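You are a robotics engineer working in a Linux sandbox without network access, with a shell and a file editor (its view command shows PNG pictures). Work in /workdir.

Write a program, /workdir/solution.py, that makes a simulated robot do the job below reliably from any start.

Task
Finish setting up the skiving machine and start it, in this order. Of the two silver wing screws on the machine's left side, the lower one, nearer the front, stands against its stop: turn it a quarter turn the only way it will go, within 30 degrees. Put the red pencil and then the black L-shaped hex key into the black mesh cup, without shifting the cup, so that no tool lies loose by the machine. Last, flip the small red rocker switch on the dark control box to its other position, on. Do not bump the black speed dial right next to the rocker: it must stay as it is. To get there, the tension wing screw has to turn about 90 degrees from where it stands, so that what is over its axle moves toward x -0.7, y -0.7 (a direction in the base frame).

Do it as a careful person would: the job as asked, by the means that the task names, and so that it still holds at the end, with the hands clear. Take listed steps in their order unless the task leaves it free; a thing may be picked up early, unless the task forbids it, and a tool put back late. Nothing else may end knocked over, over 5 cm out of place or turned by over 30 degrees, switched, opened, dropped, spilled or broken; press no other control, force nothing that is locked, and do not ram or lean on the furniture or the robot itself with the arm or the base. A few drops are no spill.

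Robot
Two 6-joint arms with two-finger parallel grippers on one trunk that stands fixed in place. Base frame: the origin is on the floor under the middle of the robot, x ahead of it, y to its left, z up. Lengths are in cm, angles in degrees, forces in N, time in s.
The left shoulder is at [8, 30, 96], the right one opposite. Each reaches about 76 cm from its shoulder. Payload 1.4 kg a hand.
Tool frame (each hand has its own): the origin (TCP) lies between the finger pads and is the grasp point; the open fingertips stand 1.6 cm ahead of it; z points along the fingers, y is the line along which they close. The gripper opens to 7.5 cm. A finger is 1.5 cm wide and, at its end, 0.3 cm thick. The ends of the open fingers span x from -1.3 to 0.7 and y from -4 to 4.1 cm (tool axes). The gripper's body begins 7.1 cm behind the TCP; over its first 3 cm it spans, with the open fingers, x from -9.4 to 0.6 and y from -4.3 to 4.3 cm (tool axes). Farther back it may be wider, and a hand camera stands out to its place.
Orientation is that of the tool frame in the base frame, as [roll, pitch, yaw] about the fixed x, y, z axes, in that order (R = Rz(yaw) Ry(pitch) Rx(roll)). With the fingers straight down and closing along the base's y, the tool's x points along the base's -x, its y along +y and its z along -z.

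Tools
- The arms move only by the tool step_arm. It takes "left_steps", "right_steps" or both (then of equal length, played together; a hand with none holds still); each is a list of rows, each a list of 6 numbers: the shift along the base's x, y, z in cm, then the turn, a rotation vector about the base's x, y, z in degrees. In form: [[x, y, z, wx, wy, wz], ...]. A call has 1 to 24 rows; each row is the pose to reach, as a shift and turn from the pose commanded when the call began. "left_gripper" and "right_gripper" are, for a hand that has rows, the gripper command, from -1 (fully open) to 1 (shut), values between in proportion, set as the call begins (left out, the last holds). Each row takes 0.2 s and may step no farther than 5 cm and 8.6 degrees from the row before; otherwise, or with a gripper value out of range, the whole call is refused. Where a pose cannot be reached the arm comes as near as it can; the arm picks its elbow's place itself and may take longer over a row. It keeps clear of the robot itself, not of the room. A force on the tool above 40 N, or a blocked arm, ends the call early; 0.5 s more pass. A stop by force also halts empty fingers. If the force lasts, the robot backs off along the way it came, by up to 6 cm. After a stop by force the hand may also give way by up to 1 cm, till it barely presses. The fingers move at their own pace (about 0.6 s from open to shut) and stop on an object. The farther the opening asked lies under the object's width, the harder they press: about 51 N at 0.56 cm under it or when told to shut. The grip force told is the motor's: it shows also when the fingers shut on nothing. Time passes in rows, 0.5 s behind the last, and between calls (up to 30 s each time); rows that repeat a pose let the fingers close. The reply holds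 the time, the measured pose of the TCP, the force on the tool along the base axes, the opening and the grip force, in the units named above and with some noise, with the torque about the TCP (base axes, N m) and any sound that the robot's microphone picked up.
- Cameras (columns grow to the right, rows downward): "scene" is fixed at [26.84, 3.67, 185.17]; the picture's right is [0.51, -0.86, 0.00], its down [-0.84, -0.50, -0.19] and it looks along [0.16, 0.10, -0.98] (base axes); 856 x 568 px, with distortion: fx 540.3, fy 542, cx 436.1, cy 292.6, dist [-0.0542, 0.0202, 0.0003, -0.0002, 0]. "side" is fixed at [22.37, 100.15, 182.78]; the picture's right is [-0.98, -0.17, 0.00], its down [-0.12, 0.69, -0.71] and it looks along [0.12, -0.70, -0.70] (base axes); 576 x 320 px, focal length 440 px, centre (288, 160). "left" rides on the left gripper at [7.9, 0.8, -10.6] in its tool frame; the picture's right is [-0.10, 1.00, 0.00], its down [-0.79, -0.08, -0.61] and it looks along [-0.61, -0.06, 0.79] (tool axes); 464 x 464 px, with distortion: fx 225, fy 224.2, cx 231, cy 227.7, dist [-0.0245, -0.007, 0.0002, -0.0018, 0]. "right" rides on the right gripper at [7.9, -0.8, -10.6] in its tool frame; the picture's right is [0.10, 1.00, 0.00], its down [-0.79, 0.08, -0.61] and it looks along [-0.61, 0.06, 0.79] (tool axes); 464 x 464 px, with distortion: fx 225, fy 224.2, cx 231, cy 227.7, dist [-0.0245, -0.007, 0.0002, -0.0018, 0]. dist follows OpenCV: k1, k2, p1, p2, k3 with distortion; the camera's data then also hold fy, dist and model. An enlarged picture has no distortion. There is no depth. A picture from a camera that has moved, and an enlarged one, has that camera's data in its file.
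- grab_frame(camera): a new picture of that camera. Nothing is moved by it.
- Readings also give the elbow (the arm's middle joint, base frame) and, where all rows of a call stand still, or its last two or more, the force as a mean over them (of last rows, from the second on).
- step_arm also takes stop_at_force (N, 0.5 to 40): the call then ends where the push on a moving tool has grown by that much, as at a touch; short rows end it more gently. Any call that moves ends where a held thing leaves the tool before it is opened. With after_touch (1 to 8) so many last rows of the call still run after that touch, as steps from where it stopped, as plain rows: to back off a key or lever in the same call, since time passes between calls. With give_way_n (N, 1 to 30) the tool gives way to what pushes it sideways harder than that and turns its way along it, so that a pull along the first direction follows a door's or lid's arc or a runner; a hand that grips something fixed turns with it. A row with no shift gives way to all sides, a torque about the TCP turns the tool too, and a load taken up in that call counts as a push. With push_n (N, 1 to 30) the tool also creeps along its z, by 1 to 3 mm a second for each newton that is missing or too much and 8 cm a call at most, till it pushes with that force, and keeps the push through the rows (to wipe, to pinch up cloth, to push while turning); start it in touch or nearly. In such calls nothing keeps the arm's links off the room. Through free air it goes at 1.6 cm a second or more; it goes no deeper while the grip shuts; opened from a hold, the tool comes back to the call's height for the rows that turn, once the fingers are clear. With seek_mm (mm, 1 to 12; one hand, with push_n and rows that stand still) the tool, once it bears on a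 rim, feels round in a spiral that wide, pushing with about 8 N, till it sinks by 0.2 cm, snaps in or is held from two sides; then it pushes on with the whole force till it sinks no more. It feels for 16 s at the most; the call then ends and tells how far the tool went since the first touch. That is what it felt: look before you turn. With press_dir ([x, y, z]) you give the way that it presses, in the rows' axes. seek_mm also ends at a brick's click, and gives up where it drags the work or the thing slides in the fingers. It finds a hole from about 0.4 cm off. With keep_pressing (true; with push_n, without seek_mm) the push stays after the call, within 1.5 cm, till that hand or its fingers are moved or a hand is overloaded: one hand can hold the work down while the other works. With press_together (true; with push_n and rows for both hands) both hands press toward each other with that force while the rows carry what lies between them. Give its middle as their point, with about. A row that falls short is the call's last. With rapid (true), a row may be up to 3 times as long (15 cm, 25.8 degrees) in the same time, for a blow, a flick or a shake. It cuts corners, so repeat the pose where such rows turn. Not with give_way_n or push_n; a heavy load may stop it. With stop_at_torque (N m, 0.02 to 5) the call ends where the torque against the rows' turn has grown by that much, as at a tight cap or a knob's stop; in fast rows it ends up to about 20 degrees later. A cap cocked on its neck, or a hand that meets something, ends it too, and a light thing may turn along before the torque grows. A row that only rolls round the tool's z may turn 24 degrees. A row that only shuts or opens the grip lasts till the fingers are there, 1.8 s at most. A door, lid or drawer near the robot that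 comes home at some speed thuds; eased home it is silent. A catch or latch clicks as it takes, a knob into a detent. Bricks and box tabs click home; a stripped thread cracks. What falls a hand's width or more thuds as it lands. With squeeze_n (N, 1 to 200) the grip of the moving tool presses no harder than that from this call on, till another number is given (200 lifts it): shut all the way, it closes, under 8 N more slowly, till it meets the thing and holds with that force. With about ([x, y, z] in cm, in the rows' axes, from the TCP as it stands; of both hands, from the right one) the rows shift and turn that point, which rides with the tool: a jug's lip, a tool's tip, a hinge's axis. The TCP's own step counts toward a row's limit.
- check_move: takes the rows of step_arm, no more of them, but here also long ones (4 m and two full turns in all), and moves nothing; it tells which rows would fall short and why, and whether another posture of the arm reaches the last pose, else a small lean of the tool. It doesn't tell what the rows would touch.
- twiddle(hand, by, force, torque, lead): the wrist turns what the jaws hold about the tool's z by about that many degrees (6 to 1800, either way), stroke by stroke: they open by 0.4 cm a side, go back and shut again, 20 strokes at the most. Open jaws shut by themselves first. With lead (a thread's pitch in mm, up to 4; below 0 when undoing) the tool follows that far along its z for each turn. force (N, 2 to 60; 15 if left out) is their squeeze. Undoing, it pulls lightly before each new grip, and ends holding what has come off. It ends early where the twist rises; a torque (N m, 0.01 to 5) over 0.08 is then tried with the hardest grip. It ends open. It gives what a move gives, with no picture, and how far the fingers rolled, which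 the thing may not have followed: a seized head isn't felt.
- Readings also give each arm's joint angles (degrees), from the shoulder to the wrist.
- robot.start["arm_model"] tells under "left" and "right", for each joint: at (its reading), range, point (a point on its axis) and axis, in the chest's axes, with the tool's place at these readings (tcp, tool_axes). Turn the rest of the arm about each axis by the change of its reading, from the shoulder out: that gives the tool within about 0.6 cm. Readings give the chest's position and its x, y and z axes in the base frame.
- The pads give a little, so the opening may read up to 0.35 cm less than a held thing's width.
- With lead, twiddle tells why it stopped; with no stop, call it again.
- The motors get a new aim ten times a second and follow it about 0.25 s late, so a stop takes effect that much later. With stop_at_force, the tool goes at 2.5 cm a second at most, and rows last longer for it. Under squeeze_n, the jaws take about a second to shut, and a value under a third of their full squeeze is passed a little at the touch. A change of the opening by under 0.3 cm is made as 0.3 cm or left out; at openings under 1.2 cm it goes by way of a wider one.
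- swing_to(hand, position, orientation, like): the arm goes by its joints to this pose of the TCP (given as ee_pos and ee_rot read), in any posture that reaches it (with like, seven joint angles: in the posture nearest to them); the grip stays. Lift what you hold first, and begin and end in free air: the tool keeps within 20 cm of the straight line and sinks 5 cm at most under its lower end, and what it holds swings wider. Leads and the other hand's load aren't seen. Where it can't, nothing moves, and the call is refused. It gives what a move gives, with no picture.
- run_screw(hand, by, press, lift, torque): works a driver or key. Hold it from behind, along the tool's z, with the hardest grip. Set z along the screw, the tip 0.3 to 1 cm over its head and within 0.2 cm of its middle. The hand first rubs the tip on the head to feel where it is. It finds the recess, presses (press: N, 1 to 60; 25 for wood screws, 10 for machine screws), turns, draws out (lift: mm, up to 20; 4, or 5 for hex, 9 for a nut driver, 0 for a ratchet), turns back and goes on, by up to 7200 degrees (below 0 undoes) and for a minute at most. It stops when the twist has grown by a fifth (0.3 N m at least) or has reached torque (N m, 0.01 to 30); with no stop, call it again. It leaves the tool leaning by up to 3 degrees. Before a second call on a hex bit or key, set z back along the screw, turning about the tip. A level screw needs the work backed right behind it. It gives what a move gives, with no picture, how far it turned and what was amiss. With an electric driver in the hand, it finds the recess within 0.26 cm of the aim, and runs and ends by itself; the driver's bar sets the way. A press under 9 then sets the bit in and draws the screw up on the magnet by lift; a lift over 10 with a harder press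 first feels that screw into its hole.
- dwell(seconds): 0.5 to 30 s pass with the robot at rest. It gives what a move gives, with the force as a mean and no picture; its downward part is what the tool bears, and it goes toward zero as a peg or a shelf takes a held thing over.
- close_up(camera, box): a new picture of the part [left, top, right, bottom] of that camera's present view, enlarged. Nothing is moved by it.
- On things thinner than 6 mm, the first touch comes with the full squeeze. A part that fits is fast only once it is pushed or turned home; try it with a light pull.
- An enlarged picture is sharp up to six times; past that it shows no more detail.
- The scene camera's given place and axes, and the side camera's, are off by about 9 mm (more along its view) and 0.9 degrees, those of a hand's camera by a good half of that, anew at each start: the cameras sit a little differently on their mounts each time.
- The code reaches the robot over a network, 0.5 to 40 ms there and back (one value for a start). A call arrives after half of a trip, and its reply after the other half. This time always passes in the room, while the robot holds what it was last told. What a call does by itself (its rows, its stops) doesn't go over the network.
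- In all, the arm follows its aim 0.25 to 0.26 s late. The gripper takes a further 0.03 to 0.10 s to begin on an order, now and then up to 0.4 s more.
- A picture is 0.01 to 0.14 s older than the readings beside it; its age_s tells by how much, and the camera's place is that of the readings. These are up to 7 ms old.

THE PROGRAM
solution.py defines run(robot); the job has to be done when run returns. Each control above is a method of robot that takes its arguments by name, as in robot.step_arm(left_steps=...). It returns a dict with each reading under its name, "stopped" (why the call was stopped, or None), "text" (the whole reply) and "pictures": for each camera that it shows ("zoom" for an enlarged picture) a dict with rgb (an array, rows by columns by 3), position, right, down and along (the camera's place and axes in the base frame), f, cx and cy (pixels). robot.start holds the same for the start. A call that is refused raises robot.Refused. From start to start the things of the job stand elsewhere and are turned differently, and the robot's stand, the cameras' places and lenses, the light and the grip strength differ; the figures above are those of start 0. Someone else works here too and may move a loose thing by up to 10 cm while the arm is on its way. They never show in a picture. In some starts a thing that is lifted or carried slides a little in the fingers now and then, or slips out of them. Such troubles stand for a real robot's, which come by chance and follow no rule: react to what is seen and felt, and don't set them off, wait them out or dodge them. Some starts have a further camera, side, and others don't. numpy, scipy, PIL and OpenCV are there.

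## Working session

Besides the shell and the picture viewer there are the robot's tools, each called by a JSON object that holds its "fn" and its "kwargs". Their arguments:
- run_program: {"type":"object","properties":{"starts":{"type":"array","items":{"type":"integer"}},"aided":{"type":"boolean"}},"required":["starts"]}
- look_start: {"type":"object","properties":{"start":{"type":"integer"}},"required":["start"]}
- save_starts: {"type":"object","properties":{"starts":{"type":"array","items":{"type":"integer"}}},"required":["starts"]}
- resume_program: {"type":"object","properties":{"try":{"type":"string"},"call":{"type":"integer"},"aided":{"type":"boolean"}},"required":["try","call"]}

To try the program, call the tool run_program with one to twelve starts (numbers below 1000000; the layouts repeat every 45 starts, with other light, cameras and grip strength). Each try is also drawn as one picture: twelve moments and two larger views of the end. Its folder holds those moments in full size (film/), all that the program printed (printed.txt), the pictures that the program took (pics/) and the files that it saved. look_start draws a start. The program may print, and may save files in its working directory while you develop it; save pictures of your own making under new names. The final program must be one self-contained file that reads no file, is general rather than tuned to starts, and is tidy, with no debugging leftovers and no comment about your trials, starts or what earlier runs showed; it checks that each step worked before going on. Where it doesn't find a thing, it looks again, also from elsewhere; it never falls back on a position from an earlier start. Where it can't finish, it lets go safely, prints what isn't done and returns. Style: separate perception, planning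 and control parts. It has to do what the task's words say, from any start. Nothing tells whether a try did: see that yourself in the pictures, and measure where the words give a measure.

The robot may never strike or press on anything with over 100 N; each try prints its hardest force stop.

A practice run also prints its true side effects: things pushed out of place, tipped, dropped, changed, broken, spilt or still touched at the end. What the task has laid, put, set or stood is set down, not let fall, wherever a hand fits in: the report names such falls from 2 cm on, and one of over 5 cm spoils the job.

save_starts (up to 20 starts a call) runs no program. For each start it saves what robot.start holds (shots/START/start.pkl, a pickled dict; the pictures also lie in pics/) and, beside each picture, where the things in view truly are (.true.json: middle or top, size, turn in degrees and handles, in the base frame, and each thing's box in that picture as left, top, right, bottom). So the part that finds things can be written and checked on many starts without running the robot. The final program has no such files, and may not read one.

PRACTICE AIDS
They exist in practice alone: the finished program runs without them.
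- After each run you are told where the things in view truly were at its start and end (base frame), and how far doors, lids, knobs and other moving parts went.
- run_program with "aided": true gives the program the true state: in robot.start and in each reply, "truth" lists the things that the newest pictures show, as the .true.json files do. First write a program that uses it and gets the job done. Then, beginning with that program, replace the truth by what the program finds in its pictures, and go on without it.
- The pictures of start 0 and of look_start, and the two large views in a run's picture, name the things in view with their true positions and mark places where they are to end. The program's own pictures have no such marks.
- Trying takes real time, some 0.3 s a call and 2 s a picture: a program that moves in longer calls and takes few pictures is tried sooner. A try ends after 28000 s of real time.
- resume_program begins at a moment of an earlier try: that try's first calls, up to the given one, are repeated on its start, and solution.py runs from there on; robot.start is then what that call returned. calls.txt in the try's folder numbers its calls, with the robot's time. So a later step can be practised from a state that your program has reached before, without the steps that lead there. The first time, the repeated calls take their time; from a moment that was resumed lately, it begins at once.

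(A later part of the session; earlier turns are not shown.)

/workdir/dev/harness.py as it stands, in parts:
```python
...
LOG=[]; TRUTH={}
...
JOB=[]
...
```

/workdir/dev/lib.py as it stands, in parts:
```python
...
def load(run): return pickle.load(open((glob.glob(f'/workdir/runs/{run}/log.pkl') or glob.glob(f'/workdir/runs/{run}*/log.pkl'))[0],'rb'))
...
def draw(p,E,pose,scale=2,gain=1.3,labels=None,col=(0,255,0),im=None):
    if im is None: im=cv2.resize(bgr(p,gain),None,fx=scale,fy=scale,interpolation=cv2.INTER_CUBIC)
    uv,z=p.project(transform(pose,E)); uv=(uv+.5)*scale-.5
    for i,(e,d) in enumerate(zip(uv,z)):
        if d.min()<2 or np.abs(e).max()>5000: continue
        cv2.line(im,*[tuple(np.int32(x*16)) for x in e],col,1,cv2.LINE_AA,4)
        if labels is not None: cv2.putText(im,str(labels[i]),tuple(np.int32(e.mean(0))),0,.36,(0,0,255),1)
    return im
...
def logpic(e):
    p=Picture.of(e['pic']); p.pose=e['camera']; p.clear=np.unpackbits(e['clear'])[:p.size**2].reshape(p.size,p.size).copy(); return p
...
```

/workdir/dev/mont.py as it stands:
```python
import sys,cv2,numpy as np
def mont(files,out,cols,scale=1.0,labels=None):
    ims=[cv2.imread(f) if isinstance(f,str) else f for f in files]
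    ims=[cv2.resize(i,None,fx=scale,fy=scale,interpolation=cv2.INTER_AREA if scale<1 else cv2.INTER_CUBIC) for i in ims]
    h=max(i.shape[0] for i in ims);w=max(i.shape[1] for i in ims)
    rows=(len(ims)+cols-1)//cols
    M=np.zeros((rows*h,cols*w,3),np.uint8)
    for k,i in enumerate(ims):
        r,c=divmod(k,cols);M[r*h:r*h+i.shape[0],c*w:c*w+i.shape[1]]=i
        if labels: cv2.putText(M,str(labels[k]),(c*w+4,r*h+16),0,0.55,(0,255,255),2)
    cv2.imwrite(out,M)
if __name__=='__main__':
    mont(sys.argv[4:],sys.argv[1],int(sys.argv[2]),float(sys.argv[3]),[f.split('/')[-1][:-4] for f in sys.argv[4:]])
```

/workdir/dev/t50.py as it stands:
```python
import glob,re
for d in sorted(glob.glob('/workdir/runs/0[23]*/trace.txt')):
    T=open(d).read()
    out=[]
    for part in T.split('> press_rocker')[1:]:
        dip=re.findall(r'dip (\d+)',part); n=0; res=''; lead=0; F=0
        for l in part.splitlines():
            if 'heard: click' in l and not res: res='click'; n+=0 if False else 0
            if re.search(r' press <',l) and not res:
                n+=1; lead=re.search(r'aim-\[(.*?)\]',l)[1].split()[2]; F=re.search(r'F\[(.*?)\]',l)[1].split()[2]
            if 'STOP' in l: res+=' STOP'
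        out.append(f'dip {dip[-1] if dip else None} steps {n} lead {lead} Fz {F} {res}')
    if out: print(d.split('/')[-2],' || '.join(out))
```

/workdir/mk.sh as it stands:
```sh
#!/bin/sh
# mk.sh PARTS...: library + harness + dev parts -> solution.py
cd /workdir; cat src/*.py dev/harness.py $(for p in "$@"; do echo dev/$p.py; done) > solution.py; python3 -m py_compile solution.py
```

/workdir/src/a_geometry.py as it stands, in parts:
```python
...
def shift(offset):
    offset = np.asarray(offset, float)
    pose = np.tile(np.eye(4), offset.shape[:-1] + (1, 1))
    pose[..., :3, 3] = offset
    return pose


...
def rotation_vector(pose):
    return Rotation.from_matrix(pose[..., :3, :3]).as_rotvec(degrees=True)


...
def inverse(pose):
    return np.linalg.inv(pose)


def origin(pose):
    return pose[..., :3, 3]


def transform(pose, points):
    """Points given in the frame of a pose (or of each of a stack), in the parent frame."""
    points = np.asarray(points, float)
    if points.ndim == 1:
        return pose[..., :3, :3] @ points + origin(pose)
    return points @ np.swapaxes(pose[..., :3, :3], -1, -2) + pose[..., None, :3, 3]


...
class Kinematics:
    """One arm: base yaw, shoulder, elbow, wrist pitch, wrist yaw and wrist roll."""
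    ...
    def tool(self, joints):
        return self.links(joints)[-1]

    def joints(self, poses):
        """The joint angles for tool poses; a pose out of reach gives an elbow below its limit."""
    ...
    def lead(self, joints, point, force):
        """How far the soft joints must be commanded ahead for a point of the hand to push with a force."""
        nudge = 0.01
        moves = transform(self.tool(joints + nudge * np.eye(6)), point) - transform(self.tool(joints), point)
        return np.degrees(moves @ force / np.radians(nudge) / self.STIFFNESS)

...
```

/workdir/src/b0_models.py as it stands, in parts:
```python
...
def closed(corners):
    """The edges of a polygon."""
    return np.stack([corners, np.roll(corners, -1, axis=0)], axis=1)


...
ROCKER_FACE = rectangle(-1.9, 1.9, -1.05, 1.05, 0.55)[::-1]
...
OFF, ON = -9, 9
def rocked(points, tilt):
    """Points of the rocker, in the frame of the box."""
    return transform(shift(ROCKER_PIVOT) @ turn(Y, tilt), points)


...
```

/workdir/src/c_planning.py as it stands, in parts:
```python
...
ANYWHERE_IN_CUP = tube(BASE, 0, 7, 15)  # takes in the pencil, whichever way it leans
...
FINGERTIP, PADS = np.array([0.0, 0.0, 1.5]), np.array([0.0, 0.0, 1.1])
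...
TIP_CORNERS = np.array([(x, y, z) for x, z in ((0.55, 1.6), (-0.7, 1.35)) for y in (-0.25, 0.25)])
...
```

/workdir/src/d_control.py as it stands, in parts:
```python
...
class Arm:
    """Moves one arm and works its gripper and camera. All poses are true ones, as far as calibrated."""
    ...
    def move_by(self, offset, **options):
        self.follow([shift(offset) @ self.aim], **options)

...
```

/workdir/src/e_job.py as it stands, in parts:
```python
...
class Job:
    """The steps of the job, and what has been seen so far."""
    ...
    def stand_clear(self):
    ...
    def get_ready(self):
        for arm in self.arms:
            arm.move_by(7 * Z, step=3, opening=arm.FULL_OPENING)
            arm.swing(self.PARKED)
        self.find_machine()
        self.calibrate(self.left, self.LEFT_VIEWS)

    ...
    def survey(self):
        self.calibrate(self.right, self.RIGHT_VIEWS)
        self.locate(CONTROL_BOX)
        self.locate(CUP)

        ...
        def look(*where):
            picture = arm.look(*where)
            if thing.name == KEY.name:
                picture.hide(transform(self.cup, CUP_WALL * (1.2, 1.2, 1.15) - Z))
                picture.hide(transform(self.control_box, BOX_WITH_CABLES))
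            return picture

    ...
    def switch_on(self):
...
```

```bash
cd /workdir; cat > dev/press.py <<'E'
_pd=Arm.press_down
def pd(self,depth,forces):
    self.move_by(-depth * Z, step=0.4)
    J=JOB[0]
    self.look(transform(self.pose,FINGERTIP),4,hide_fingers=False); LOG[-1]['tag']='contact'
    return _pd(self,0.01,forces)
Arm.press_down=pd
def main(robot):
    job=Job(robot); job.get_ready(); job.survey(); job.in_cup=[ANYWHERE_IN_CUP]
    job.switch_on(); job.stand_clear()
E
./mk.sh press; cat dev/t34.py dev/lib.py
```

```text
from lib import *
run=sys.argv[1]; L=load(run); ims=[];tags=[]
for i in map(int,sys.argv[4:]):
    e=L[i]
    if 'pic' not in e: print(i,'no pic'); continue
    p=logpic(e); im=bgr(p,1.3); im[p.clear==0]//=2
    for n,t in (('hex key',KEY),('pencil',PENCIL)):
        if n in e['seen']: im=draw(p,t.axes,shift((.5,.5,0))@e['seen'][n],scale=1,im=im)
    if 'cup' in e['seen']: im=draw(p,CUP_RINGS,e['seen']['cup'],scale=1,im=im)
    ims.append(cv2.resize(im,(464,464))); tags.append(str(i)); print(i,e['stack'][-4:-2],[(n,t['centre'],t['yaw']) for n in ('pen pot','pencil','hex key') if (t:=thing(e,n))])
mont(ims,'/workdir/v/a.png',int(sys.argv[2]),float(sys.argv[3]),tags)
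import sys,pickle,glob,time; sys.path.insert(0,'/workdir/dev')
from mont import mont
_src=''.join(open(f).read() for f in sorted(glob.glob('/workdir/src/*.py')))
exec(compile(_src,'lib_src','exec'))
np.set_printoptions(precision=2,suppress=True,linewidth=200)
def load(run): return pickle.load(open((glob.glob(f'/workdir/runs/{run}/log.pkl') or glob.glob(f'/workdir/runs/{run}*/log.pkl'))[0],'rb'))
def shots(run):
    L=load(run); return {e['tag']:e for e in L if 'pic' in e and e['tag']}
def bgr(p,gain=1.0):
    rgb=p.rgb if hasattr(p,'rgb') else p['rgb']
    return (255*(rgb[...,::-1]/255.)**(1/gain)).astype(np.uint8)
def draw(p,E,pose,scale=2,gain=1.3,labels=None,col=(0,255,0),im=None):
    if im is None: im=cv2.resize(bgr(p,gain),None,fx=scale,fy=scale,interpolation=cv2.INTER_CUBIC)
    uv,z=p.project(transform(pose,E)); uv=(uv+.5)*scale-.5
    for i,(e,d) in enumerate(zip(uv,z)):
        if d.min()<2 or np.abs(e).max()>5000: continue
        cv2.line(im,*[tuple(np.int32(x*16)) for x in e],col,1,cv2.LINE_AA,4)
        if labels is not None: cv2.putText(im,str(labels[i]),tuple(np.int32(e.mean(0))),0,.36,(0,0,255),1)
    return im
def read_pose(r,hand):
    M=shift(r[hand+'_ee_pos']); M[:3,:3]=Rotation.from_euler('xyz',r[hand+'_ee_rot'],degrees=True).as_matrix(); return M
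def hull_hide(p,e):
    hand=e['kw']['camera']; tool=read_pose(e['read'],hand); h=e['read'][hand+'_grip_width']/2
    for s in (1,-1):
        p.hide(transform(tool,[(x,s*(h+y),z) for x,y,z in ((1.2,-.4,2.2),(1.2,.8,2.2),(-9.5,-.6,-5),(1,-.4,-6),(1,3,-5),(-9.5,3,-5),(1,3,-8))]))
    p.hide(transform(tool,[(x,y,z) for x in (1.2,-9) for y in (-4.8,4.8) for z in (-5.3,-12)]))
def getpic(e):
    p=Picture.of(e['pic']); hull_hide(p,e); return p
RUNS=['008_start8']+[f'009_start{s}' for s in (0,22,1,5,13,31,20,11)]
def runM(run): return [e for e in load(run) if e['kind']=='M'][0]['M']
if __name__=='__main__':
    P=shots(sys.argv[1]); tags=sys.argv[4:] or list(P)
    mont([bgr(P[t]['pic']) for t in tags],'/workdir/v/a.png',int(sys.argv[2]),float(sys.argv[3]),tags)
def logpic(e):
    p=Picture.of(e['pic']); p.pose=e['camera']; p.clear=np.unpackbits(e['clear'])[:p.size**2].reshape(p.size,p.size).copy(); return p
def thing(e,name):
    t=[t for t in e['r'].get('truth') or [] if t['name']==name]; return t[0] if t else None
```

{"fn": "run_program", "kwargs": {"starts": [0,2,16,18,25,32], "aided": true}}

```text
start 0: the program ran to its end; ended at 128 s after 76 calls; force stops 0; side effects: none; picture: runs/036_start0/film.png
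truly, at the start (base frame, cm): tension wing screw middle [57.5, 49.8, 83.3], turned to -180.0 degrees (shut -180.0, open 180.0); pencil middle [30.2, 19.0, 78.4], turned -52.0 degrees; pen pot middle [58.3, -9.8, 82.9], turned 157.0 degrees; hex key middle [38.7, 3.9, 78.2], turned 4.0 degrees; skiver switch middle [74.6, 0.6, 83.1], turned to 9.0 degrees (shut 9.0, open -9.0); speed dial middle [78.1, -3.1, 83.4], turned to -45.0 degrees (shut -45.0, open 45.0); chestnut trial strip middle [37.8, 34.3, 78.1], turned -49.0 degrees; tan leather offcut middle [42.9, 25.9, 78.1], turned -15.0 degrees; roller tilt knob middle [48.5, 37.6, 82.9], turned to 0.0 degrees (shut -180.0, open 180.0); brown leather middle [53.6, 35.3, 87.9], turned to 0.6 degrees (shut 0.0, open 80.0); small knurled knob middle [54.2, 33.5, 83.9], turned to 0.0 degrees (shut -180.0, open 180.0); tan leather pocket middle [55.6, 37.3, 89.2], turned -45.0 degrees; tan leather pocket middle [29.3, 40.7, 78.4], turned -41.0 degrees; brown leather middle [27.3, 38.3, 78.4], turned to -0.0 degrees (shut 0.0, open 80.0); brown leather middle [31.3, 42.9, 78.4], turned to -0.0 degrees (shut 0.0, open 80.0); brown leather middle [57.5, 39.2, 90.4], turned to -0.5 degrees (shut 0.0, open 80.0)
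truly, at the end (base frame, cm): tension wing screw middle [57.5, 49.8, 83.3], turned to -180.0 degrees (shut -180.0, open 180.0); pencil middle [30.2, 19.0, 78.4], turned -52.0 degrees; pen pot middle [58.3, -9.8, 82.9], turned 157.0 degrees; hex key middle [38.7, 3.9, 78.2], turned 4.0 degrees; skiver switch middle [74.6, 0.7, 83.1], turned to -9.0 degrees (shut 9.0, open -9.0); speed dial middle [78.1, -3.1, 83.4], turned to -45.0 degrees (shut -45.0, open 45.0); foot lift lever middle [57.7, 37.5, 103.7], turned to -0.0 degrees (shut 0.0, open 60.0); thickness dial middle [65.8, 40.0, 108.0], turned to 0.0 degrees (shut -60.0, open 120.0); tan leather pocket middle [55.6, 37.3, 89.2], turned -45.0 degrees; brown leather middle [53.6, 35.3, 87.9], turned to 0.6 degrees (shut 0.0, open 80.0); brown leather middle [57.5, 39.2, 90.4], turned to -0.5 degrees (shut 0.0, open 80.0); presser foot middle [62.5, 38.1, 95.3], slid to 0.06 (shut 0.0, open 0.8); roller tilt knob middle [48.5, 37.6, 82.9], turned to 0.0 degrees (shut -180.0, open 180.0); tan leather pocket middle [29.3, 40.7, 78.4], turned -41.0 degrees; brown leather middle [31.3, 42.9, 78.4], turned to -0.0 degrees (shut 0.0, open 80.0); brown leather middle [27.3, 38.3, 78.4], turned to -0.0 degrees (shut 0.0, open 80.0)
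truly, parts that move: tension wing screw turns from -180 (shut) to 180 (open) degrees: -180 at the start, -180 to -180 on the way, -180 at the end; skiver switch turns from 9 (shut) to -9 (open) degrees: 9 at the start, -9 to 9 on the way, -9 at the end; speed dial turns from -45 (shut) to 45 (open) degrees: -45 at the start, -45 to -45 on the way, -45 at the end; roller tilt knob turns from -180 (shut) to 180 (open) degrees: 0 at the start, 0 to 0 on the way, 0 at the end; brown leather turns from 0 (shut) to 80 (open) degrees: 0.6 at the start, 0.6 to 0.6 on the way, 0.6 at the end; small knurled knob turns from -180 (shut) to 180 (open) degrees: 0 at the start, 0 to 0 on the way, 0 at the end; brown leather turns from 0 (shut) to 80 (open) degrees: -0 at the start, -0 to -0 on the way, -0 at the end; brown leather turns from 0 (shut) to 80 (open) degrees: -0 at the start, -0 to -0 on the way, -0 at the end

start 2: the program ran to its end; ended at 177 s after 103 calls; force stops 0; side effects: none; picture: runs/036_start2/film.png
truly, at the start (base frame, cm): tension wing screw middle [57.5, 49.8, 83.3], turned to -180.0 degrees (shut -180.0, open 180.0); pencil middle [33.2, 12.4, 78.4], turned 62.0 degrees; pen pot middle [57.6, -7.0, 82.9], turned -134.0 degrees; hex key middle [40.7, -4.4, 78.2], turned -157.0 degrees; skiver switch middle [74.6, 0.6, 83.1], turned to 9.0 degrees (shut 9.0, open -9.0); speed dial middle [78.1, -3.1, 83.4], turned to -45.0 degrees (shut -45.0, open 45.0); tan leather offcut middle [43.4, 32.2, 78.1], turned -15.0 degrees; chestnut trial strip middle [37.8, 34.3, 78.1], turned -49.0 degrees; roller tilt knob middle [48.5, 37.6, 82.9], turned to 0.0 degrees (shut -180.0, open 180.0); brown leather middle [53.6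, 35.3, 87.9], turned to 0.6 degrees (shut 0.0, open 80.0); small knurled knob middle [54.2, 33.5, 83.9], turned to 0.0 degrees (shut -180.0, open 180.0); tan leather pocket middle [55.6, 37.3, 89.2], turned -45.0 degrees; tan leather pocket middle [29.3, 40.7, 78.4], turned -41.0 degrees; brown leather middle [27.3, 38.3, 78.4], turned to -0.0 degrees (shut 0.0, open 80.0); brown leather middle [31.3, 42.9, 78.4], turned to -0.0 degrees (shut 0.0, open 80.0); brown leather middle [33.6, 46.2, 78.4], turned to -0.0 degrees (shut 0.0, open 80.0)
truly, at the end (base frame, cm): tension wing screw middle [57.5, 49.8, 83.3], turned to -180.0 degrees (shut -180.0, open 180.0); pencil middle [33.2, 12.4, 78.4], turned 62.0 degrees; pen pot middle [57.6, -7.0, 82.9], turned -134.0 degrees; hex key middle [40.7, -4.4, 78.2], turned -157.0 degrees; skiver switch middle [74.6, 0.7, 83.1], turned to -9.0 degrees (shut 9.0, open -9.0); speed dial middle [78.1, -3.1, 83.4], turned to -45.0 degrees (shut -45.0, open 45.0); foot lift lever middle [57.7, 37.5, 103.7], turned to -0.0 degrees (shut 0.0, open 60.0); thickness dial middle [65.8, 40.0, 108.0], turned to 0.0 degrees (shut -60.0, open 120.0); tan leather pocket middle [55.6, 37.3, 89.2], turned -45.0 degrees; brown leather middle [57.5, 39.2, 90.4], turned to -0.5 degrees (shut 0.0, open 80.0); brown leather middle [53.6, 35.3, 87.9], turned to 0.6 degrees (shut 0.0, open 80.0); presser foot middle [62.5, 38.1, 95.3], slid to 0.06 (shut 0.0, open 0.8); roller tilt knob middle [48.5, 37.6, 82.9], turned to 0.0 degrees (shut -180.0, open 180.0); brown leather middle [31.3, 42.9, 78.4], turned to -0.0 degrees (shut 0.0, open 80.0); tan leather pocket middle [29.3, 40.7, 78.4], turned -41.0 degrees; brown leather middle [33.6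, 46.2, 78.4], turned to -0.0 degrees (shut 0.0, open 80.0)
truly, parts that move: tension wing screw turns from -180 (shut) to 180 (open) degrees: -180 at the start, -180 to -180 on the way, -180 at the end; skiver switch turns from 9 (shut) to -9 (open) degrees: 9 at the start, -9 to 9 on the way, -9 at the end; speed dial turns from -45 (shut) to 45 (open) degrees: -45 at the start, -45 to -45 on the way, -45 at the end; roller tilt knob turns from -180 (shut) to 180 (open) degrees: 0 at the start, 0 to 0 on the way, 0 at the end; brown leather turns from 0 (shut) to 80 (open) degrees: 0.6 at the start, 0.6 to 0.6 on the way, 0.6 at the end; small knurled knob turns from -180 (shut) to 180 (open) degrees: 0 at the start, 0 to 0 on the way, 0 at the end; brown leather turns from 0 (shut) to 80 (open) degrees: -0 at the start, -0 to -0 on the way, -0 at the end; brown leather turns from 0 (shut) to 80 (open) degrees: -0 at the start, -0 to -0 on the way, -0 at the end

start 16: the program ran to its end; ended at 127 s after 75 calls; force stops 0; side effects: none; picture: runs/036_start16/film.png
truly, at the start (base frame, cm): tension wing screw middle [57.5, 49.8, 83.3], turned to -180.0 degrees (shut -180.0, open 180.0); pencil middle [26.0, 14.6, 78.4], turned 70.0 degrees; pen pot middle [49.4, -0.9, 82.9], turned -104.0 degrees; hex key middle [40.9, -6.7, 78.2], turned -29.0 degrees; skiver switch middle [74.6, 0.6, 83.1], turned to 9.0 degrees (shut 9.0, open -9.0); speed dial middle [78.1, -3.1, 83.4], turned to -45.0 degrees (shut -45.0, open 45.0); chestnut trial strip middle [37.8, 34.3, 78.1], turned -49.0 degrees; roller tilt knob middle [48.5, 37.6, 82.9], turned to 0.0 degrees (shut -180.0, open 180.0); tan leather offcut middle [49.0, 26.6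, 78.1], turned -15.0 degrees; roller height knob middle [48.7, 37.8, 80.1], turned to 0.0 degrees (shut -180.0, open 180.0); brown leather middle [53.6, 35.3, 87.9], turned to 0.6 degrees (shut 0.0, open 80.0); small knurled knob middle [54.2, 33.5, 83.9], turned to 0.0 degrees (shut -180.0, open 180.0); tan leather pocket middle [55.6, 37.3, 89.2], turned -45.0 degrees; tan leather pocket middle [29.3, 40.7, 78.4], turned -41.0 degrees; brown leather middle [27.3, 38.3, 78.4], turned to -0.0 degrees (shut 0.0, open 80.0); brown leather middle [31.3, 42.9, 78.4], turned to -0.0 degrees (shut 0.0, open 80.0)
truly, at the end (base frame, cm): tension wing screw middle [57.5, 49.8, 83.3], turned to -180.0 degrees (shut -180.0, open 180.0); pencil middle [26.0, 14.6, 78.4], turned 70.0 degrees; pen pot middle [49.4, -0.9, 82.9], turned -104.0 degrees; hex key middle [40.9, -6.7, 78.2], turned -29.0 degrees; skiver switch middle [74.6, 0.7, 83.1], turned to -9.0 degrees (shut 9.0, open -9.0); speed dial middle [78.1, -3.1, 83.4], turned to -45.0 degrees (shut -45.0, open 45.0); foot lift lever middle [57.7, 37.5, 103.7], turned to -0.0 degrees (shut 0.0, open 60.0); thickness dial middle [65.8, 40.0, 108.0], turned to 0.0 degrees (shut -60.0, open 120.0); tan leather pocket middle [55.6, 37.3, 89.2], turned -45.0 degrees; brown leather middle [53.6, 35.3, 87.9], turned to 0.6 degrees (shut 0.0, open 80.0); brown leather middle [57.5, 39.2, 90.4], turned to -0.5 degrees (shut 0.0, open 80.0); presser foot middle [62.5, 38.1, 95.3], slid to 0.06 (shut 0.0, open 0.8); roller tilt knob middle [48.5, 37.6, 82.9], turned to 0.0 degrees (shut -180.0, open 180.0); emery roller middle [61.0, 37.7, 88.7], turned to 1112.3 degrees (shut 0.0, open 360.0); brown leather middle [31.3, 42.9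, 78.4], turned to -0.0 degrees (shut 0.0, open 80.0); tan leather pocket middle [29.3, 40.7, 78.4], turned -41.0 degrees
truly, parts that move: tension wing screw turns from -180 (shut) to 180 (open) degrees: -180 at the start, -180 to -180 on the way, -180 at the end; skiver switch turns from 9 (shut) to -9 (open) degrees: 9 at the start, -9 to 9 on the way, -9 at the end; speed dial turns from -45 (shut) to 45 (open) degrees: -45 at the start, -45 to -45 on the way, -45 at the end; roller tilt knob turns from -180 (shut) to 180 (open) degrees: 0 at the start, 0 to 0 on the way, 0 at the end; roller height knob turns from -180 (shut) to 180 (open) degrees: 0 at the start, 0 to 0 on the way, 0 at the end; brown leather turns from 0 (shut) to 80 (open) degrees: 0.6 at the start, 0.6 to 0.6 on the way, 0.6 at the end; small knurled knob turns from -180 (shut) to 180 (open) degrees: 0 at the start, 0 to 0 on the way, 0 at the end; brown leather turns from 0 (shut) to 80 (open) degrees: -0 at the start, -0 to -0 on the way, -0 at the end

start 18: the program ran to its end; ended at 126 s after 74 calls; force stops 0; side effects: none; picture: runs/036_start18/film.png
truly, at the start (base frame, cm): tension wing screw middle [57.5, 49.8, 83.3], turned to -180.0 degrees (shut -180.0, open 180.0); pencil middle [31.5, 12.5, 78.4], turned 131.0 degrees; pen pot middle [49.0, -12.2, 82.9], turned -177.0 degrees; hex key middle [27.6, 5.4, 78.2], turned -102.0 degrees; skiver switch middle [74.6, 0.6, 83.1], turned to 9.0 degrees (shut 9.0, open -9.0); speed dial middle [78.1, -3.1, 83.4], turned to -45.0 degrees (shut -45.0, open 45.0); tan leather offcut middle [44.1, 31.5, 78.1], turned -15.0 degrees; chestnut trial strip middle [37.8, 34.3, 78.1], turned -49.0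 degrees; roller tilt knob middle [48.5, 37.6, 82.9], turned to 0.0 degrees (shut -180.0, open 180.0); roller height knob middle [48.7, 37.8, 80.1], turned to 0.0 degrees (shut -180.0, open 180.0); brown leather middle [53.6, 35.3, 87.9], turned to 0.6 degrees (shut 0.0, open 80.0); small knurled knob middle [54.2, 33.5, 83.9], turned to 0.0 degrees (shut -180.0, open 180.0); tan leather pocket middle [55.6, 37.3, 89.2], turned -45.0 degrees; tan leather pocket middle [29.3, 40.7, 78.4], turned -41.0 degrees; brown leather middle [27.3, 38.3, 78.4], turned to -0.0 degrees (shut 0.0, open 80.0); brown leather middle [31.3, 42.9, 78.4], turned to -0.0 degrees (shut 0.0, open 80.0)
truly, at the end (base frame, cm): tension wing screw middle [57.5, 49.8, 83.3], turned to -180.0 degrees (shut -180.0, open 180.0); pencil middle [31.5, 12.5, 78.4], turned 131.0 degrees; pen pot middle [49.0, -12.2, 82.9], turned -177.0 degrees; hex key middle [27.6, 5.4, 78.2], turned -102.0 degrees; skiver switch middle [74.6, 0.7, 83.1], turned to -9.0 degrees (shut 9.0, open -9.0); speed dial middle [78.1, -3.1, 83.4], turned to -45.0 degrees (shut -45.0, open 45.0); foot lift lever middle [57.7, 37.5, 103.7], turned to -0.0 degrees (shut 0.0, open 60.0); thickness dial middle [65.8, 40.0, 108.0], turned to 0.0 degrees (shut -60.0, open 120.0); tan leather pocket middle [55.6, 37.3, 89.2], turned -45.0 degrees; brown leather middle [53.6, 35.3, 87.9], turned to 0.6 degrees (shut 0.0, open 80.0); brown leather middle [57.5, 39.2, 90.4], turned to -0.5 degrees (shut 0.0, open 80.0); presser foot middle [62.5, 38.1, 95.3], slid to 0.06 (shut 0.0, open 0.8); roller tilt knob middle [48.5, 37.6, 82.9], turned to 0.0 degrees (shut -180.0, open 180.0); emery roller middle [61.0, 37.7, 88.7], turned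 to 1035.8 degrees (shut 0.0, open 360.0); brown leather middle [31.3, 42.9, 78.4], turned to -0.0 degrees (shut 0.0, open 80.0); tan leather pocket middle [29.3, 40.7, 78.4], turned -41.0 degrees
truly, parts that move: tension wing screw turns from -180 (shut) to 180 (open) degrees: -180 at the start, -180 to -180 on the way, -180 at the end; skiver switch turns from 9 (shut) to -9 (open) degrees: 9 at the start, -9 to 9 on the way, -9 at the end; speed dial turns from -45 (shut) to 45 (open) degrees: -45 at the start, -45 to -45 on the way, -45 at the end; roller tilt knob turns from -180 (shut) to 180 (open) degrees: 0 at the start, 0 to 0 on the way, 0 at the end; roller height knob turns from -180 (shut) to 180 (open) degrees: 0 at the start, 0 to 0 on the way, 0 at the end; brown leather turns from 0 (shut) to 80 (open) degrees: 0.6 at the start, 0.6 to 0.6 on the way, 0.6 at the end; small knurled knob turns from -180 (shut) to 180 (open) degrees: 0 at the start, 0 to 0 on the way, 0 at the end; brown leather turns from 0 (shut) to 80 (open) degrees: -0 at the start, -0 to -0 on the way, -0 at the end

start 25: the program ran to its end; ended at 133 s after 77 calls; force stops 0; side effects: none; picture: runs/036_start25/film.png
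truly, at the start (base frame, cm): tension wing screw middle [57.5, 49.8, 83.3], turned to -180.0 degrees (shut -180.0, open 180.0); pencil middle [41.6, 10.6, 78.4], turned 72.0 degrees; pen pot middle [48.0, -16.5, 82.9], turned -121.0 degrees; hex key middle [34.0, -2.1, 78.2], turned -125.0 degrees; skiver switch middle [74.6, 0.6, 83.1], turned to 9.0 degrees (shut 9.0, open -9.0); speed dial middle [78.1, -3.1, 83.4], turned to -45.0 degrees (shut -45.0, open 45.0); tan back panel middle [27.1, 61.7, 78.4], turned -43.0 degrees; gridded work mat middle [21.9, 62.2, 78.1], turned -45.0 degrees; chestnut leather pocket middle [36.1, 48.1, 78.4], turned -52.0 degrees; black leather middle [38.0, 63.5, 78.4], turned to 0.0 degrees (shut 0.0, open 80.0); brown leather middle [38.4, 49.9, 78.4], turned to -0.0 degrees (shut 0.0, open 80.0); brown leather middle [33.6, 46.2, 78.4], turned to -0.0 degrees (shut 0.0, open 80.0); black leather strap middle [34.3, 67.5, 78.4], turned 43.0 degrees; brown leather middle [41.7, 52.3, 78.4], turned to 0.0 degrees (shut 0.0, open 80.0); brown leather middle [31.3, 42.9, 78.4], turned to -0.0 degrees (shut 0.0, open 80.0); skived tan pocket middle [43.5, 54.8, 78.4], turned 144.0 degrees
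truly, at the end (base frame, cm): tension wing screw middle [57.5, 49.8, 83.3], turned to -180.0 degrees (shut -180.0, open 180.0); pencil middle [41.6, 10.6, 78.4], turned 72.0 degrees; pen pot middle [48.0, -16.5, 82.9], turned -121.0 degrees; hex key middle [34.0, -2.1, 78.2], turned -125.0 degrees; skiver switch middle [74.6, 0.7, 83.1], turned to -9.0 degrees (shut 9.0, open -9.0); speed dial middle [78.1, -3.1, 83.4], turned to -45.0 degrees (shut -45.0, open 45.0); foot lift lever middle [57.7, 37.5, 103.7], turned to -0.0 degrees (shut 0.0, open 60.0); thickness dial middle [65.8, 40.0, 108.0], turned to 0.0 degrees (shut -60.0, open 120.0); tan leather pocket middle [55.6, 37.3, 89.2], turned -45.0 degrees; brown leather middle [53.6, 35.3, 87.9], turned to 0.6 degrees (shut 0.0, open 80.0); brown leather middle [57.5, 39.2, 90.4], turned to -0.5 degrees (shut 0.0, open 80.0); presser foot middle [62.5, 38.1, 95.3], slid to 0.06 (shut 0.0, open 0.8); roller tilt knob middle [48.5, 37.6, 82.9], turned to 0.0 degrees (shut -180.0, open 180.0); tan leather pocket middle [29.3, 40.7, 78.4], turned -41.0 degrees; brown leather middle [31.3, 42.9, 78.4], turned to -0.0 degrees (shut 0.0, open 80.0); brown leather middle [27.3, 38.3, 78.4], turned to -0.0 degrees (shut 0.0, open 80.0)
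truly, parts that move: tension wing screw turns from -180 (shut) to 180 (open) degrees: -180 at the start, -180 to -180 on the way, -180 at the end; skiver switch turns from 9 (shut) to -9 (open) degrees: 9 at the start, -9 to 9 on the way, -9 at the end; speed dial turns from -45 (shut) to 45 (open) degrees: -45 at the start, -45 to -45 on the way, -45 at the end; black leather turns from 0 (shut) to 80 (open) degrees: 0 at the start, 0 to 0 on the way, 0 at the end; brown leather turns from 0 (shut) to 80 (open) degrees: -0 at the start, -0 to -0 on the way, -0 at the end; brown leather turns from 0 (shut) to 80 (open) degrees: -0 at the start, -0 to -0 on the way, -0 at the end; brown leather turns from 0 (shut) to 80 (open) degrees: 0 at the start, 0 to 0 on the way, 0 at the end; brown leather turns from 0 (shut) to 80 (open) degrees: -0 at the start, -0 to -0 on the way, -0 at the end

start 32: the program ran to its end; ended at 125 s after 75 calls; force stops 0; side effects: none; picture: runs/036_start32/film.png
truly, at the start (base frame, cm): tension wing screw middle [57.5, 56.9, 83.3], turned to -180.0 degrees (shut -180.0, open 180.0); pencil middle [25.9, 26.2, 78.4], turned 117.0 degrees; pen pot middle [45.0, 12.6, 82.9], turned -173.0 degrees; hex key middle [26.6, 10.5, 78.2], turned -3.0 degrees; skiver switch middle [74.6, 7.7, 83.1], turned to 9.0 degrees (shut 9.0, open -9.0); speed dial middle [78.1, 4.0, 83.4], turned to -45.0 degrees (shut -45.0, open 45.0); gridded work mat middle [21.9, 69.3, 78.1], turned -45.0 degrees; tan back panel middle [27.1, 68.8, 78.4], turned -43.0 degrees; brown leather middle [33.6, 53.3, 78.4], turned to -0.0 degrees (shut 0.0, open 80.0); brown leather middle [31.3, 50.0, 78.4], turned to -0.0 degrees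 (shut 0.0, open 80.0); chestnut leather pocket middle [36.1, 55.2, 78.4], turned -52.0 degrees; tan leather pocket middle [29.3, 47.7, 78.4], turned -41.0 degrees; brown leather middle [38.4, 57.0, 78.4], turned to -0.0 degrees (shut 0.0, open 80.0); brown leather middle [27.3, 45.4, 78.4], turned to -0.0 degrees (shut 0.0, open 80.0); chestnut lining panel middle [8.5, 70.0, 78.4], turned -50.0 degrees; black leather strap middle [34.3, 74.6, 78.4], turned 43.0 degrees
truly, at the end (base frame, cm): tension wing screw middle [57.5, 56.9, 83.3], turned to -180.0 degrees (shut -180.0, open 180.0); pencil middle [25.9, 26.2, 78.4], turned 117.0 degrees; pen pot middle [45.0, 12.6, 82.9], turned -173.0 degrees; hex key middle [26.6, 10.5, 78.2], turned -3.0 degrees; skiver switch middle [74.6, 7.7, 83.1], turned to -9.0 degrees (shut 9.0, open -9.0); speed dial middle [78.1, 4.0, 83.4], turned to -45.0 degrees (shut -45.0, open 45.0); foot lift lever middle [57.7, 44.5, 103.7], turned to -0.0 degrees (shut 0.0, open 60.0); thickness dial middle [65.8, 47.1, 108.0], turned to 0.0 degrees (shut -60.0, open 120.0); brown leather middle [53.6, 42.4, 87.9], turned to 0.6 degrees (shut 0.0, open 80.0); tan leather pocket middle [55.6, 44.4, 89.2], turned -45.0 degrees; presser foot middle [62.5, 45.1, 95.3], slid to 0.06 (shut 0.0, open 0.8); brown leather middle [57.5, 46.3, 90.4], turned to -0.5 degrees (shut 0.0, open 80.0); roller tilt knob middle [48.5, 44.7, 82.9], turned to 0.0 degrees (shut -180.0, open 180.0); small knurled knob middle [54.2, 40.6, 83.9], turned to 0.0 degrees (shut -180.0, open 180.0); chestnut trial strip middle [37.8, 41.4, 78.1], turned -49.0 degrees; emery roller middle [61.0, 44.8, 88.7], turned to 1307.4 degrees (shut 0.0, open 360.0)
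truly, parts that move: tension wing screw turns from -180 (shut) to 180 (open) degrees: -180 at the start, -180 to -180 on the way, -180 at the end; skiver switch turns from 9 (shut) to -9 (open) degrees: 9 at the start, -9 to 9 on the way, -9 at the end; speed dial turns from -45 (shut) to 45 (open) degrees: -45 at the start, -45 to -45 on the way, -45 at the end; brown leather turns from 0 (shut) to 80 (open) degrees: -0 at the start, -0 to -0 on the way, -0 at the end; brown leather turns from 0 (shut) to 80 (open) degrees: -0 at the start, -0 to -0 on the way, -0 at the end; brown leather turns from 0 (shut) to 80 (open) degrees: -0 at the start, -0 to -0 on the way, -0 at the end; brown leather turns from 0 (shut) to 80 (open) degrees: -0 at the start, -0 to -0 on the way, -0 at the end; foot lift lever turns from 0 (shut) to 60 (open) degrees: -0 at the start, -0 to -0 on the way, -0 at the end
```

```bash
cd /workdir/dev; python3 t50.py | grep 036; cat > t52.py <<'E'
from lib import *
ims=[];tags=[]
for d in sorted(glob.glob(f'/workdir/runs/{sys.argv[1]}_start*')):
    L=load(d.split('/')[-1])
    for i,e in enumerate(L):
        if e['tag']=='contact':
            p=logpic(e); B=e['seen']['control box']
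            im=draw(p,closed(rocked(ROCKER_FACE,OFF)),B,scale=1,gain=1.6)
            tip=transform(inverse(B)@e['tool'],TIP_CORNERS); print(d[-8:],i,tip.round(1).tolist(),(inverse(B)@e['tool'])[:3,2])
            ims.append(cv2.resize(im,(464,464))); tags.append(d.split('_')[-1]+f' {i}')
mont(ims,'/workdir/v/a.png',4,0.85,tags)
E
python3 t52.py 036
```

```text
036_start0 dip 16 steps 5 lead -7.2 Fz 6.4 click
036_start16 dip 26 steps 3 lead -4.5 Fz 4.1 click
036_start18 dip 30 steps 4 lead -5.5 Fz 5. click
036_start2 dip 26 steps 5 lead -7. Fz 5.3  STOP || dip 15 steps 5 lead -6.8 Fz 5. click
036_start25 dip 20 steps 4 lead -6.2 Fz 4.4 click
036_start32 dip 31 steps 4 lead -4.9 Fz 4.9 click
6_start0 59 [[1.2, -0.4, 6.3], [1.4, -0.2, 5.9], [2.2, 0.1, 6.9], [2.4, 0.3, 6.5]] [ 0.34 -0.91 -0.25]
_start16 60 [[1.3, -0.5, 6.4], [1.3, -0.3, 6.0], [2.3, 0.2, 6.8], [2.3, 0.4, 6.4]] [ 0.5  -0.76 -0.41]
_start18 59 [[1.5, -0.5, 6.5], [1.3, -0.3, 6.1], [2.4, 0.5, 6.6], [2.2, 0.7, 6.2]] [ 0.53 -0.7  -0.48]
6_start2 58 [[1.9, -0.2, 6.0], [1.8, -0.4, 6.4], [0.6, 0.0, 6.0], [0.6, -0.2, 6.4]] [ 0.04 -0.91 -0.41]
6_start2 83 [[1.6, -0.1, 5.9], [2.0, 0.0, 6.2], [0.9, -0.4, 6.9], [1.3, -0.3, 7.2]] [ 0.44 -0.86 -0.24]
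_start25 61 [[1.4, -0.5, 6.4], [1.4, -0.4, 6.0], [2.3, 0.3, 6.8], [2.3, 0.5, 6.3]] [ 0.54 -0.78 -0.32]
_start32 59 [[1.4, -0.5, 6.3], [1.3, -0.2, 5.9], [2.0, 0.5, 6.8], [1.9, 0.8, 6.4]] [ 0.71 -0.5  -0.5 ]
```

View /workdir/v/a.png

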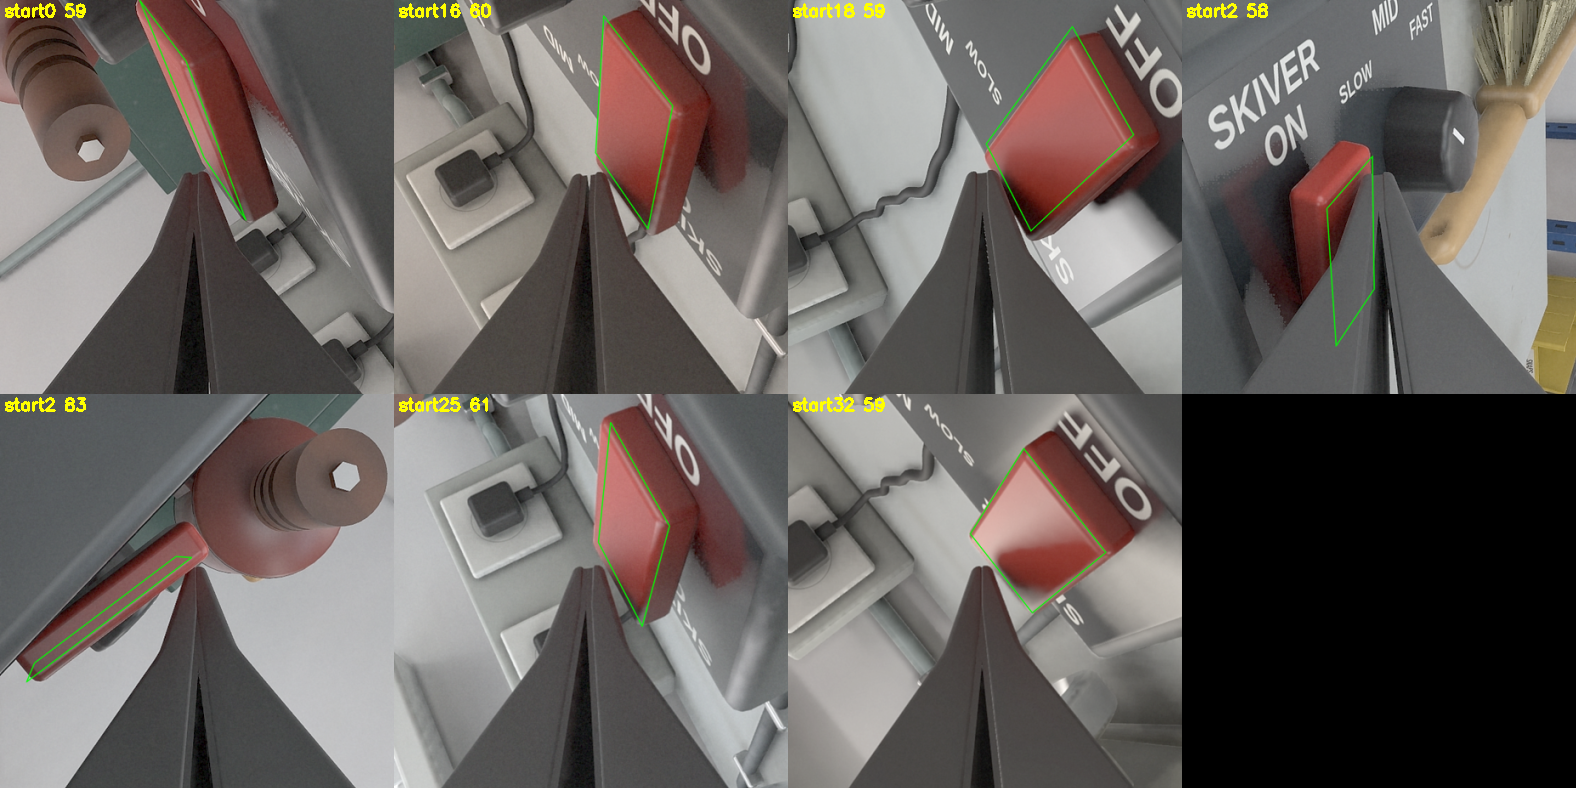

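```bash
cd /workdir; cat src/a_geometry.py > solution.py; cat >> solution.py <<'E'
def show(tag,r):
    print(tag,r['t'],r['left_ee_pos'],r['left_force'],r['left_joint angles'],[l for l in r['text'].splitlines() if not l.startswith(('left','right','t:','chest'))])
def run(robot):
    show('start',robot.start)
    K=Kinematics('left'); r=robot.start
    P=shift(r['left_ee_pos']); P[:3,:3]=Rotation.from_euler('xyz',r['left_ee_rot'],degrees=True).as_matrix()
    q=K.joints(P); lead=K.lead(q,np.array([0,0,1.5]),-Z); print(lead)
    def rows(f0,fs):
        c=K.tool(q+f0*lead); ps=K.tool(q+np.outer(fs,lead))
        return np.hstack([origin(ps)-origin(c),rotation_vector(ps@inverse(c))]).tolist()
    show('updown',robot.step_arm(left_steps=rows(4.5,[5.5,6.5,7.5,8.5,9.5,10.5,11,11,11,10,8,6,4.5,4.5])))
    show('up',robot.step_arm(left_steps=rows(4.5,np.arange(5,15,0.7))))
E
```

```text
(no output)
```

{"fn": "resume_program", "kwargs": {"try": "033_start25", "call": 233, "aided": true}}

```text
start 25: the program ran to its end; ended at 424 s after 2 calls; force stops 0; side effects: skiver switch is still touched; picture: runs/037_start25/film.png
truly, at the start (base frame, cm): tension wing screw middle [57.5, 49.8, 83.3], turned to -180.0 degrees (shut -180.0, open 180.0); pencil middle [41.6, 10.6, 78.4], turned 72.0 degrees; pen pot middle [48.0, -16.5, 82.9], turned -121.0 degrees; hex key middle [34.0, -2.1, 78.2], turned -125.0 degrees; skiver switch middle [74.6, 0.6, 83.1], turned to 9.0 degrees (shut 9.0, open -9.0); speed dial middle [78.1, -3.1, 83.4], turned to -45.0 degrees (shut -45.0, open 45.0); tan back panel middle [27.1, 61.7, 78.4], turned -43.0 degrees; gridded work mat middle [21.9, 62.2, 78.1], turned -45.0 degrees; chestnut leather pocket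 middle [36.1, 48.1, 78.4], turned -52.0 degrees; black leather middle [38.0, 63.5, 78.4], turned to 0.0 degrees (shut 0.0, open 80.0); brown leather middle [38.4, 49.9, 78.4], turned to -0.0 degrees (shut 0.0, open 80.0); brown leather middle [33.6, 46.2, 78.4], turned to -0.0 degrees (shut 0.0, open 80.0); black leather strap middle [34.3, 67.5, 78.4], turned 43.0 degrees; brown leather middle [41.7, 52.3, 78.4], turned to 0.0 degrees (shut 0.0, open 80.0); brown leather middle [31.3, 42.9, 78.4], turned to -0.0 degrees (shut 0.0, open 80.0); skived tan pocket middle [43.5, 54.8, 78.4], turned 144.0 degrees
truly, at the end (base frame, cm): tension wing screw middle [57.5, 49.8, 83.3], turned to -94.8 degrees (shut -180.0, open 180.0); pencil middle [48.4, -18.3, 85.7], turned -105.0 degrees; pen pot middle [48.0, -16.4, 82.9], turned -121.0 degrees; hex key middle [48.5, -16.4, 82.4], turned 142.0 degrees; skiver switch middle [74.6, 0.7, 83.1], turned to -9.0 degrees (shut 9.0, open -9.0); speed dial middle [78.1, -3.1, 83.4], turned to -45.0 degrees (shut -45.0, open 45.0); chestnut leather offcut middle [61.2, 4.7, 78.1], turned -95.0 degrees; hand wheel middle [82.7, 16.3, 84.6], turned to 1757.5 degrees (shut 0.0, open 360.0); burnishing wheel middle [94.6, -5.5, 87.5], turned to 0.0 degrees (shut 0.0, open 360.0); spindle feed knob middle [64.5, 21.4, 80.8], turned to 0.0 degrees (shut -180.0, open 180.0); skiving machine cord middle [98.6, 11.0, 78.6]; wide knurled knob middle [60.8, 25.7, 81.3], turned to 0.0 degrees (shut -180.0, open 180.0); burnisher switch middle [95.1, -18.1, 81.7], turned to 9.0 degrees (shut 9.0, open -9.0); bench brush middle [87.8, -21.5, 79.8], turned -45.0 degrees; small knurled knob middle [54.2, 33.5, 83.9], turned to 0.0 degrees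 (shut -180.0, open 180.0); emery roller middle [61.0, 37.7, 88.7], turned to 439.4 degrees (shut 0.0, open 360.0)
truly, parts that move: tension wing screw turns from -180 (shut) to 180 (open) degrees: -180 at the start, -180 to -94.8 on the way, -94.8 at the end; skiver switch turns from 9 (shut) to -9 (open) degrees: 9 at the start, -9 to 9 on the way, -9 at the end; speed dial turns from -45 (shut) to 45 (open) degrees: -45 at the start, -45 to -45 on the way, -45 at the end; black leather turns from 0 (shut) to 80 (open) degrees: 0 at the start, 0 to 0 on the way, 0 at the end; brown leather turns from 0 (shut) to 80 (open) degrees: -0 at the start, -0 to -0 on the way, -0 at the end; brown leather turns from 0 (shut) to 80 (open) degrees: -0 at the start, -0 to -0 on the way, -0 at the end; brown leather turns from 0 (shut) to 80 (open) degrees: 0 at the start, 0 to 0 on the way, 0 at the end; brown leather turns from 0 (shut) to 80 (open) degrees: -0 at the start, -0 to -0 on the way, -0 at the end
start 416.2 [74.71, 1.81, 84.09] [-6.3, 3.8, 5.6] [22.7, 77.5, 0.0, 43.6, -6.1, 106.7, 94.9] ['stops so far: 1']
[ 0.          0.52688827  0.3423165   1.3605846  -0.02401241 -0.23026632]
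updown 419.5 [74.69, 1.88, 83.78] [-4.5, 2.5, 4.3] [22.7, 77.8, 0.0, 43.5, -5.9, 106.8, 94.9] ['heard: click', 'stops so far: 1']
up 423.6 [75.11, 1.83, 84.57] [-6.8, 3.2, 2.2] [22.7, 77.9, 0.0, 44.4, -9.8, 106.9, 95.9] ['stops so far: 2', 'stopped in row 15 (left hand): the arm was blocked (hand on something outside); the commanded pose is now the measured one']
```

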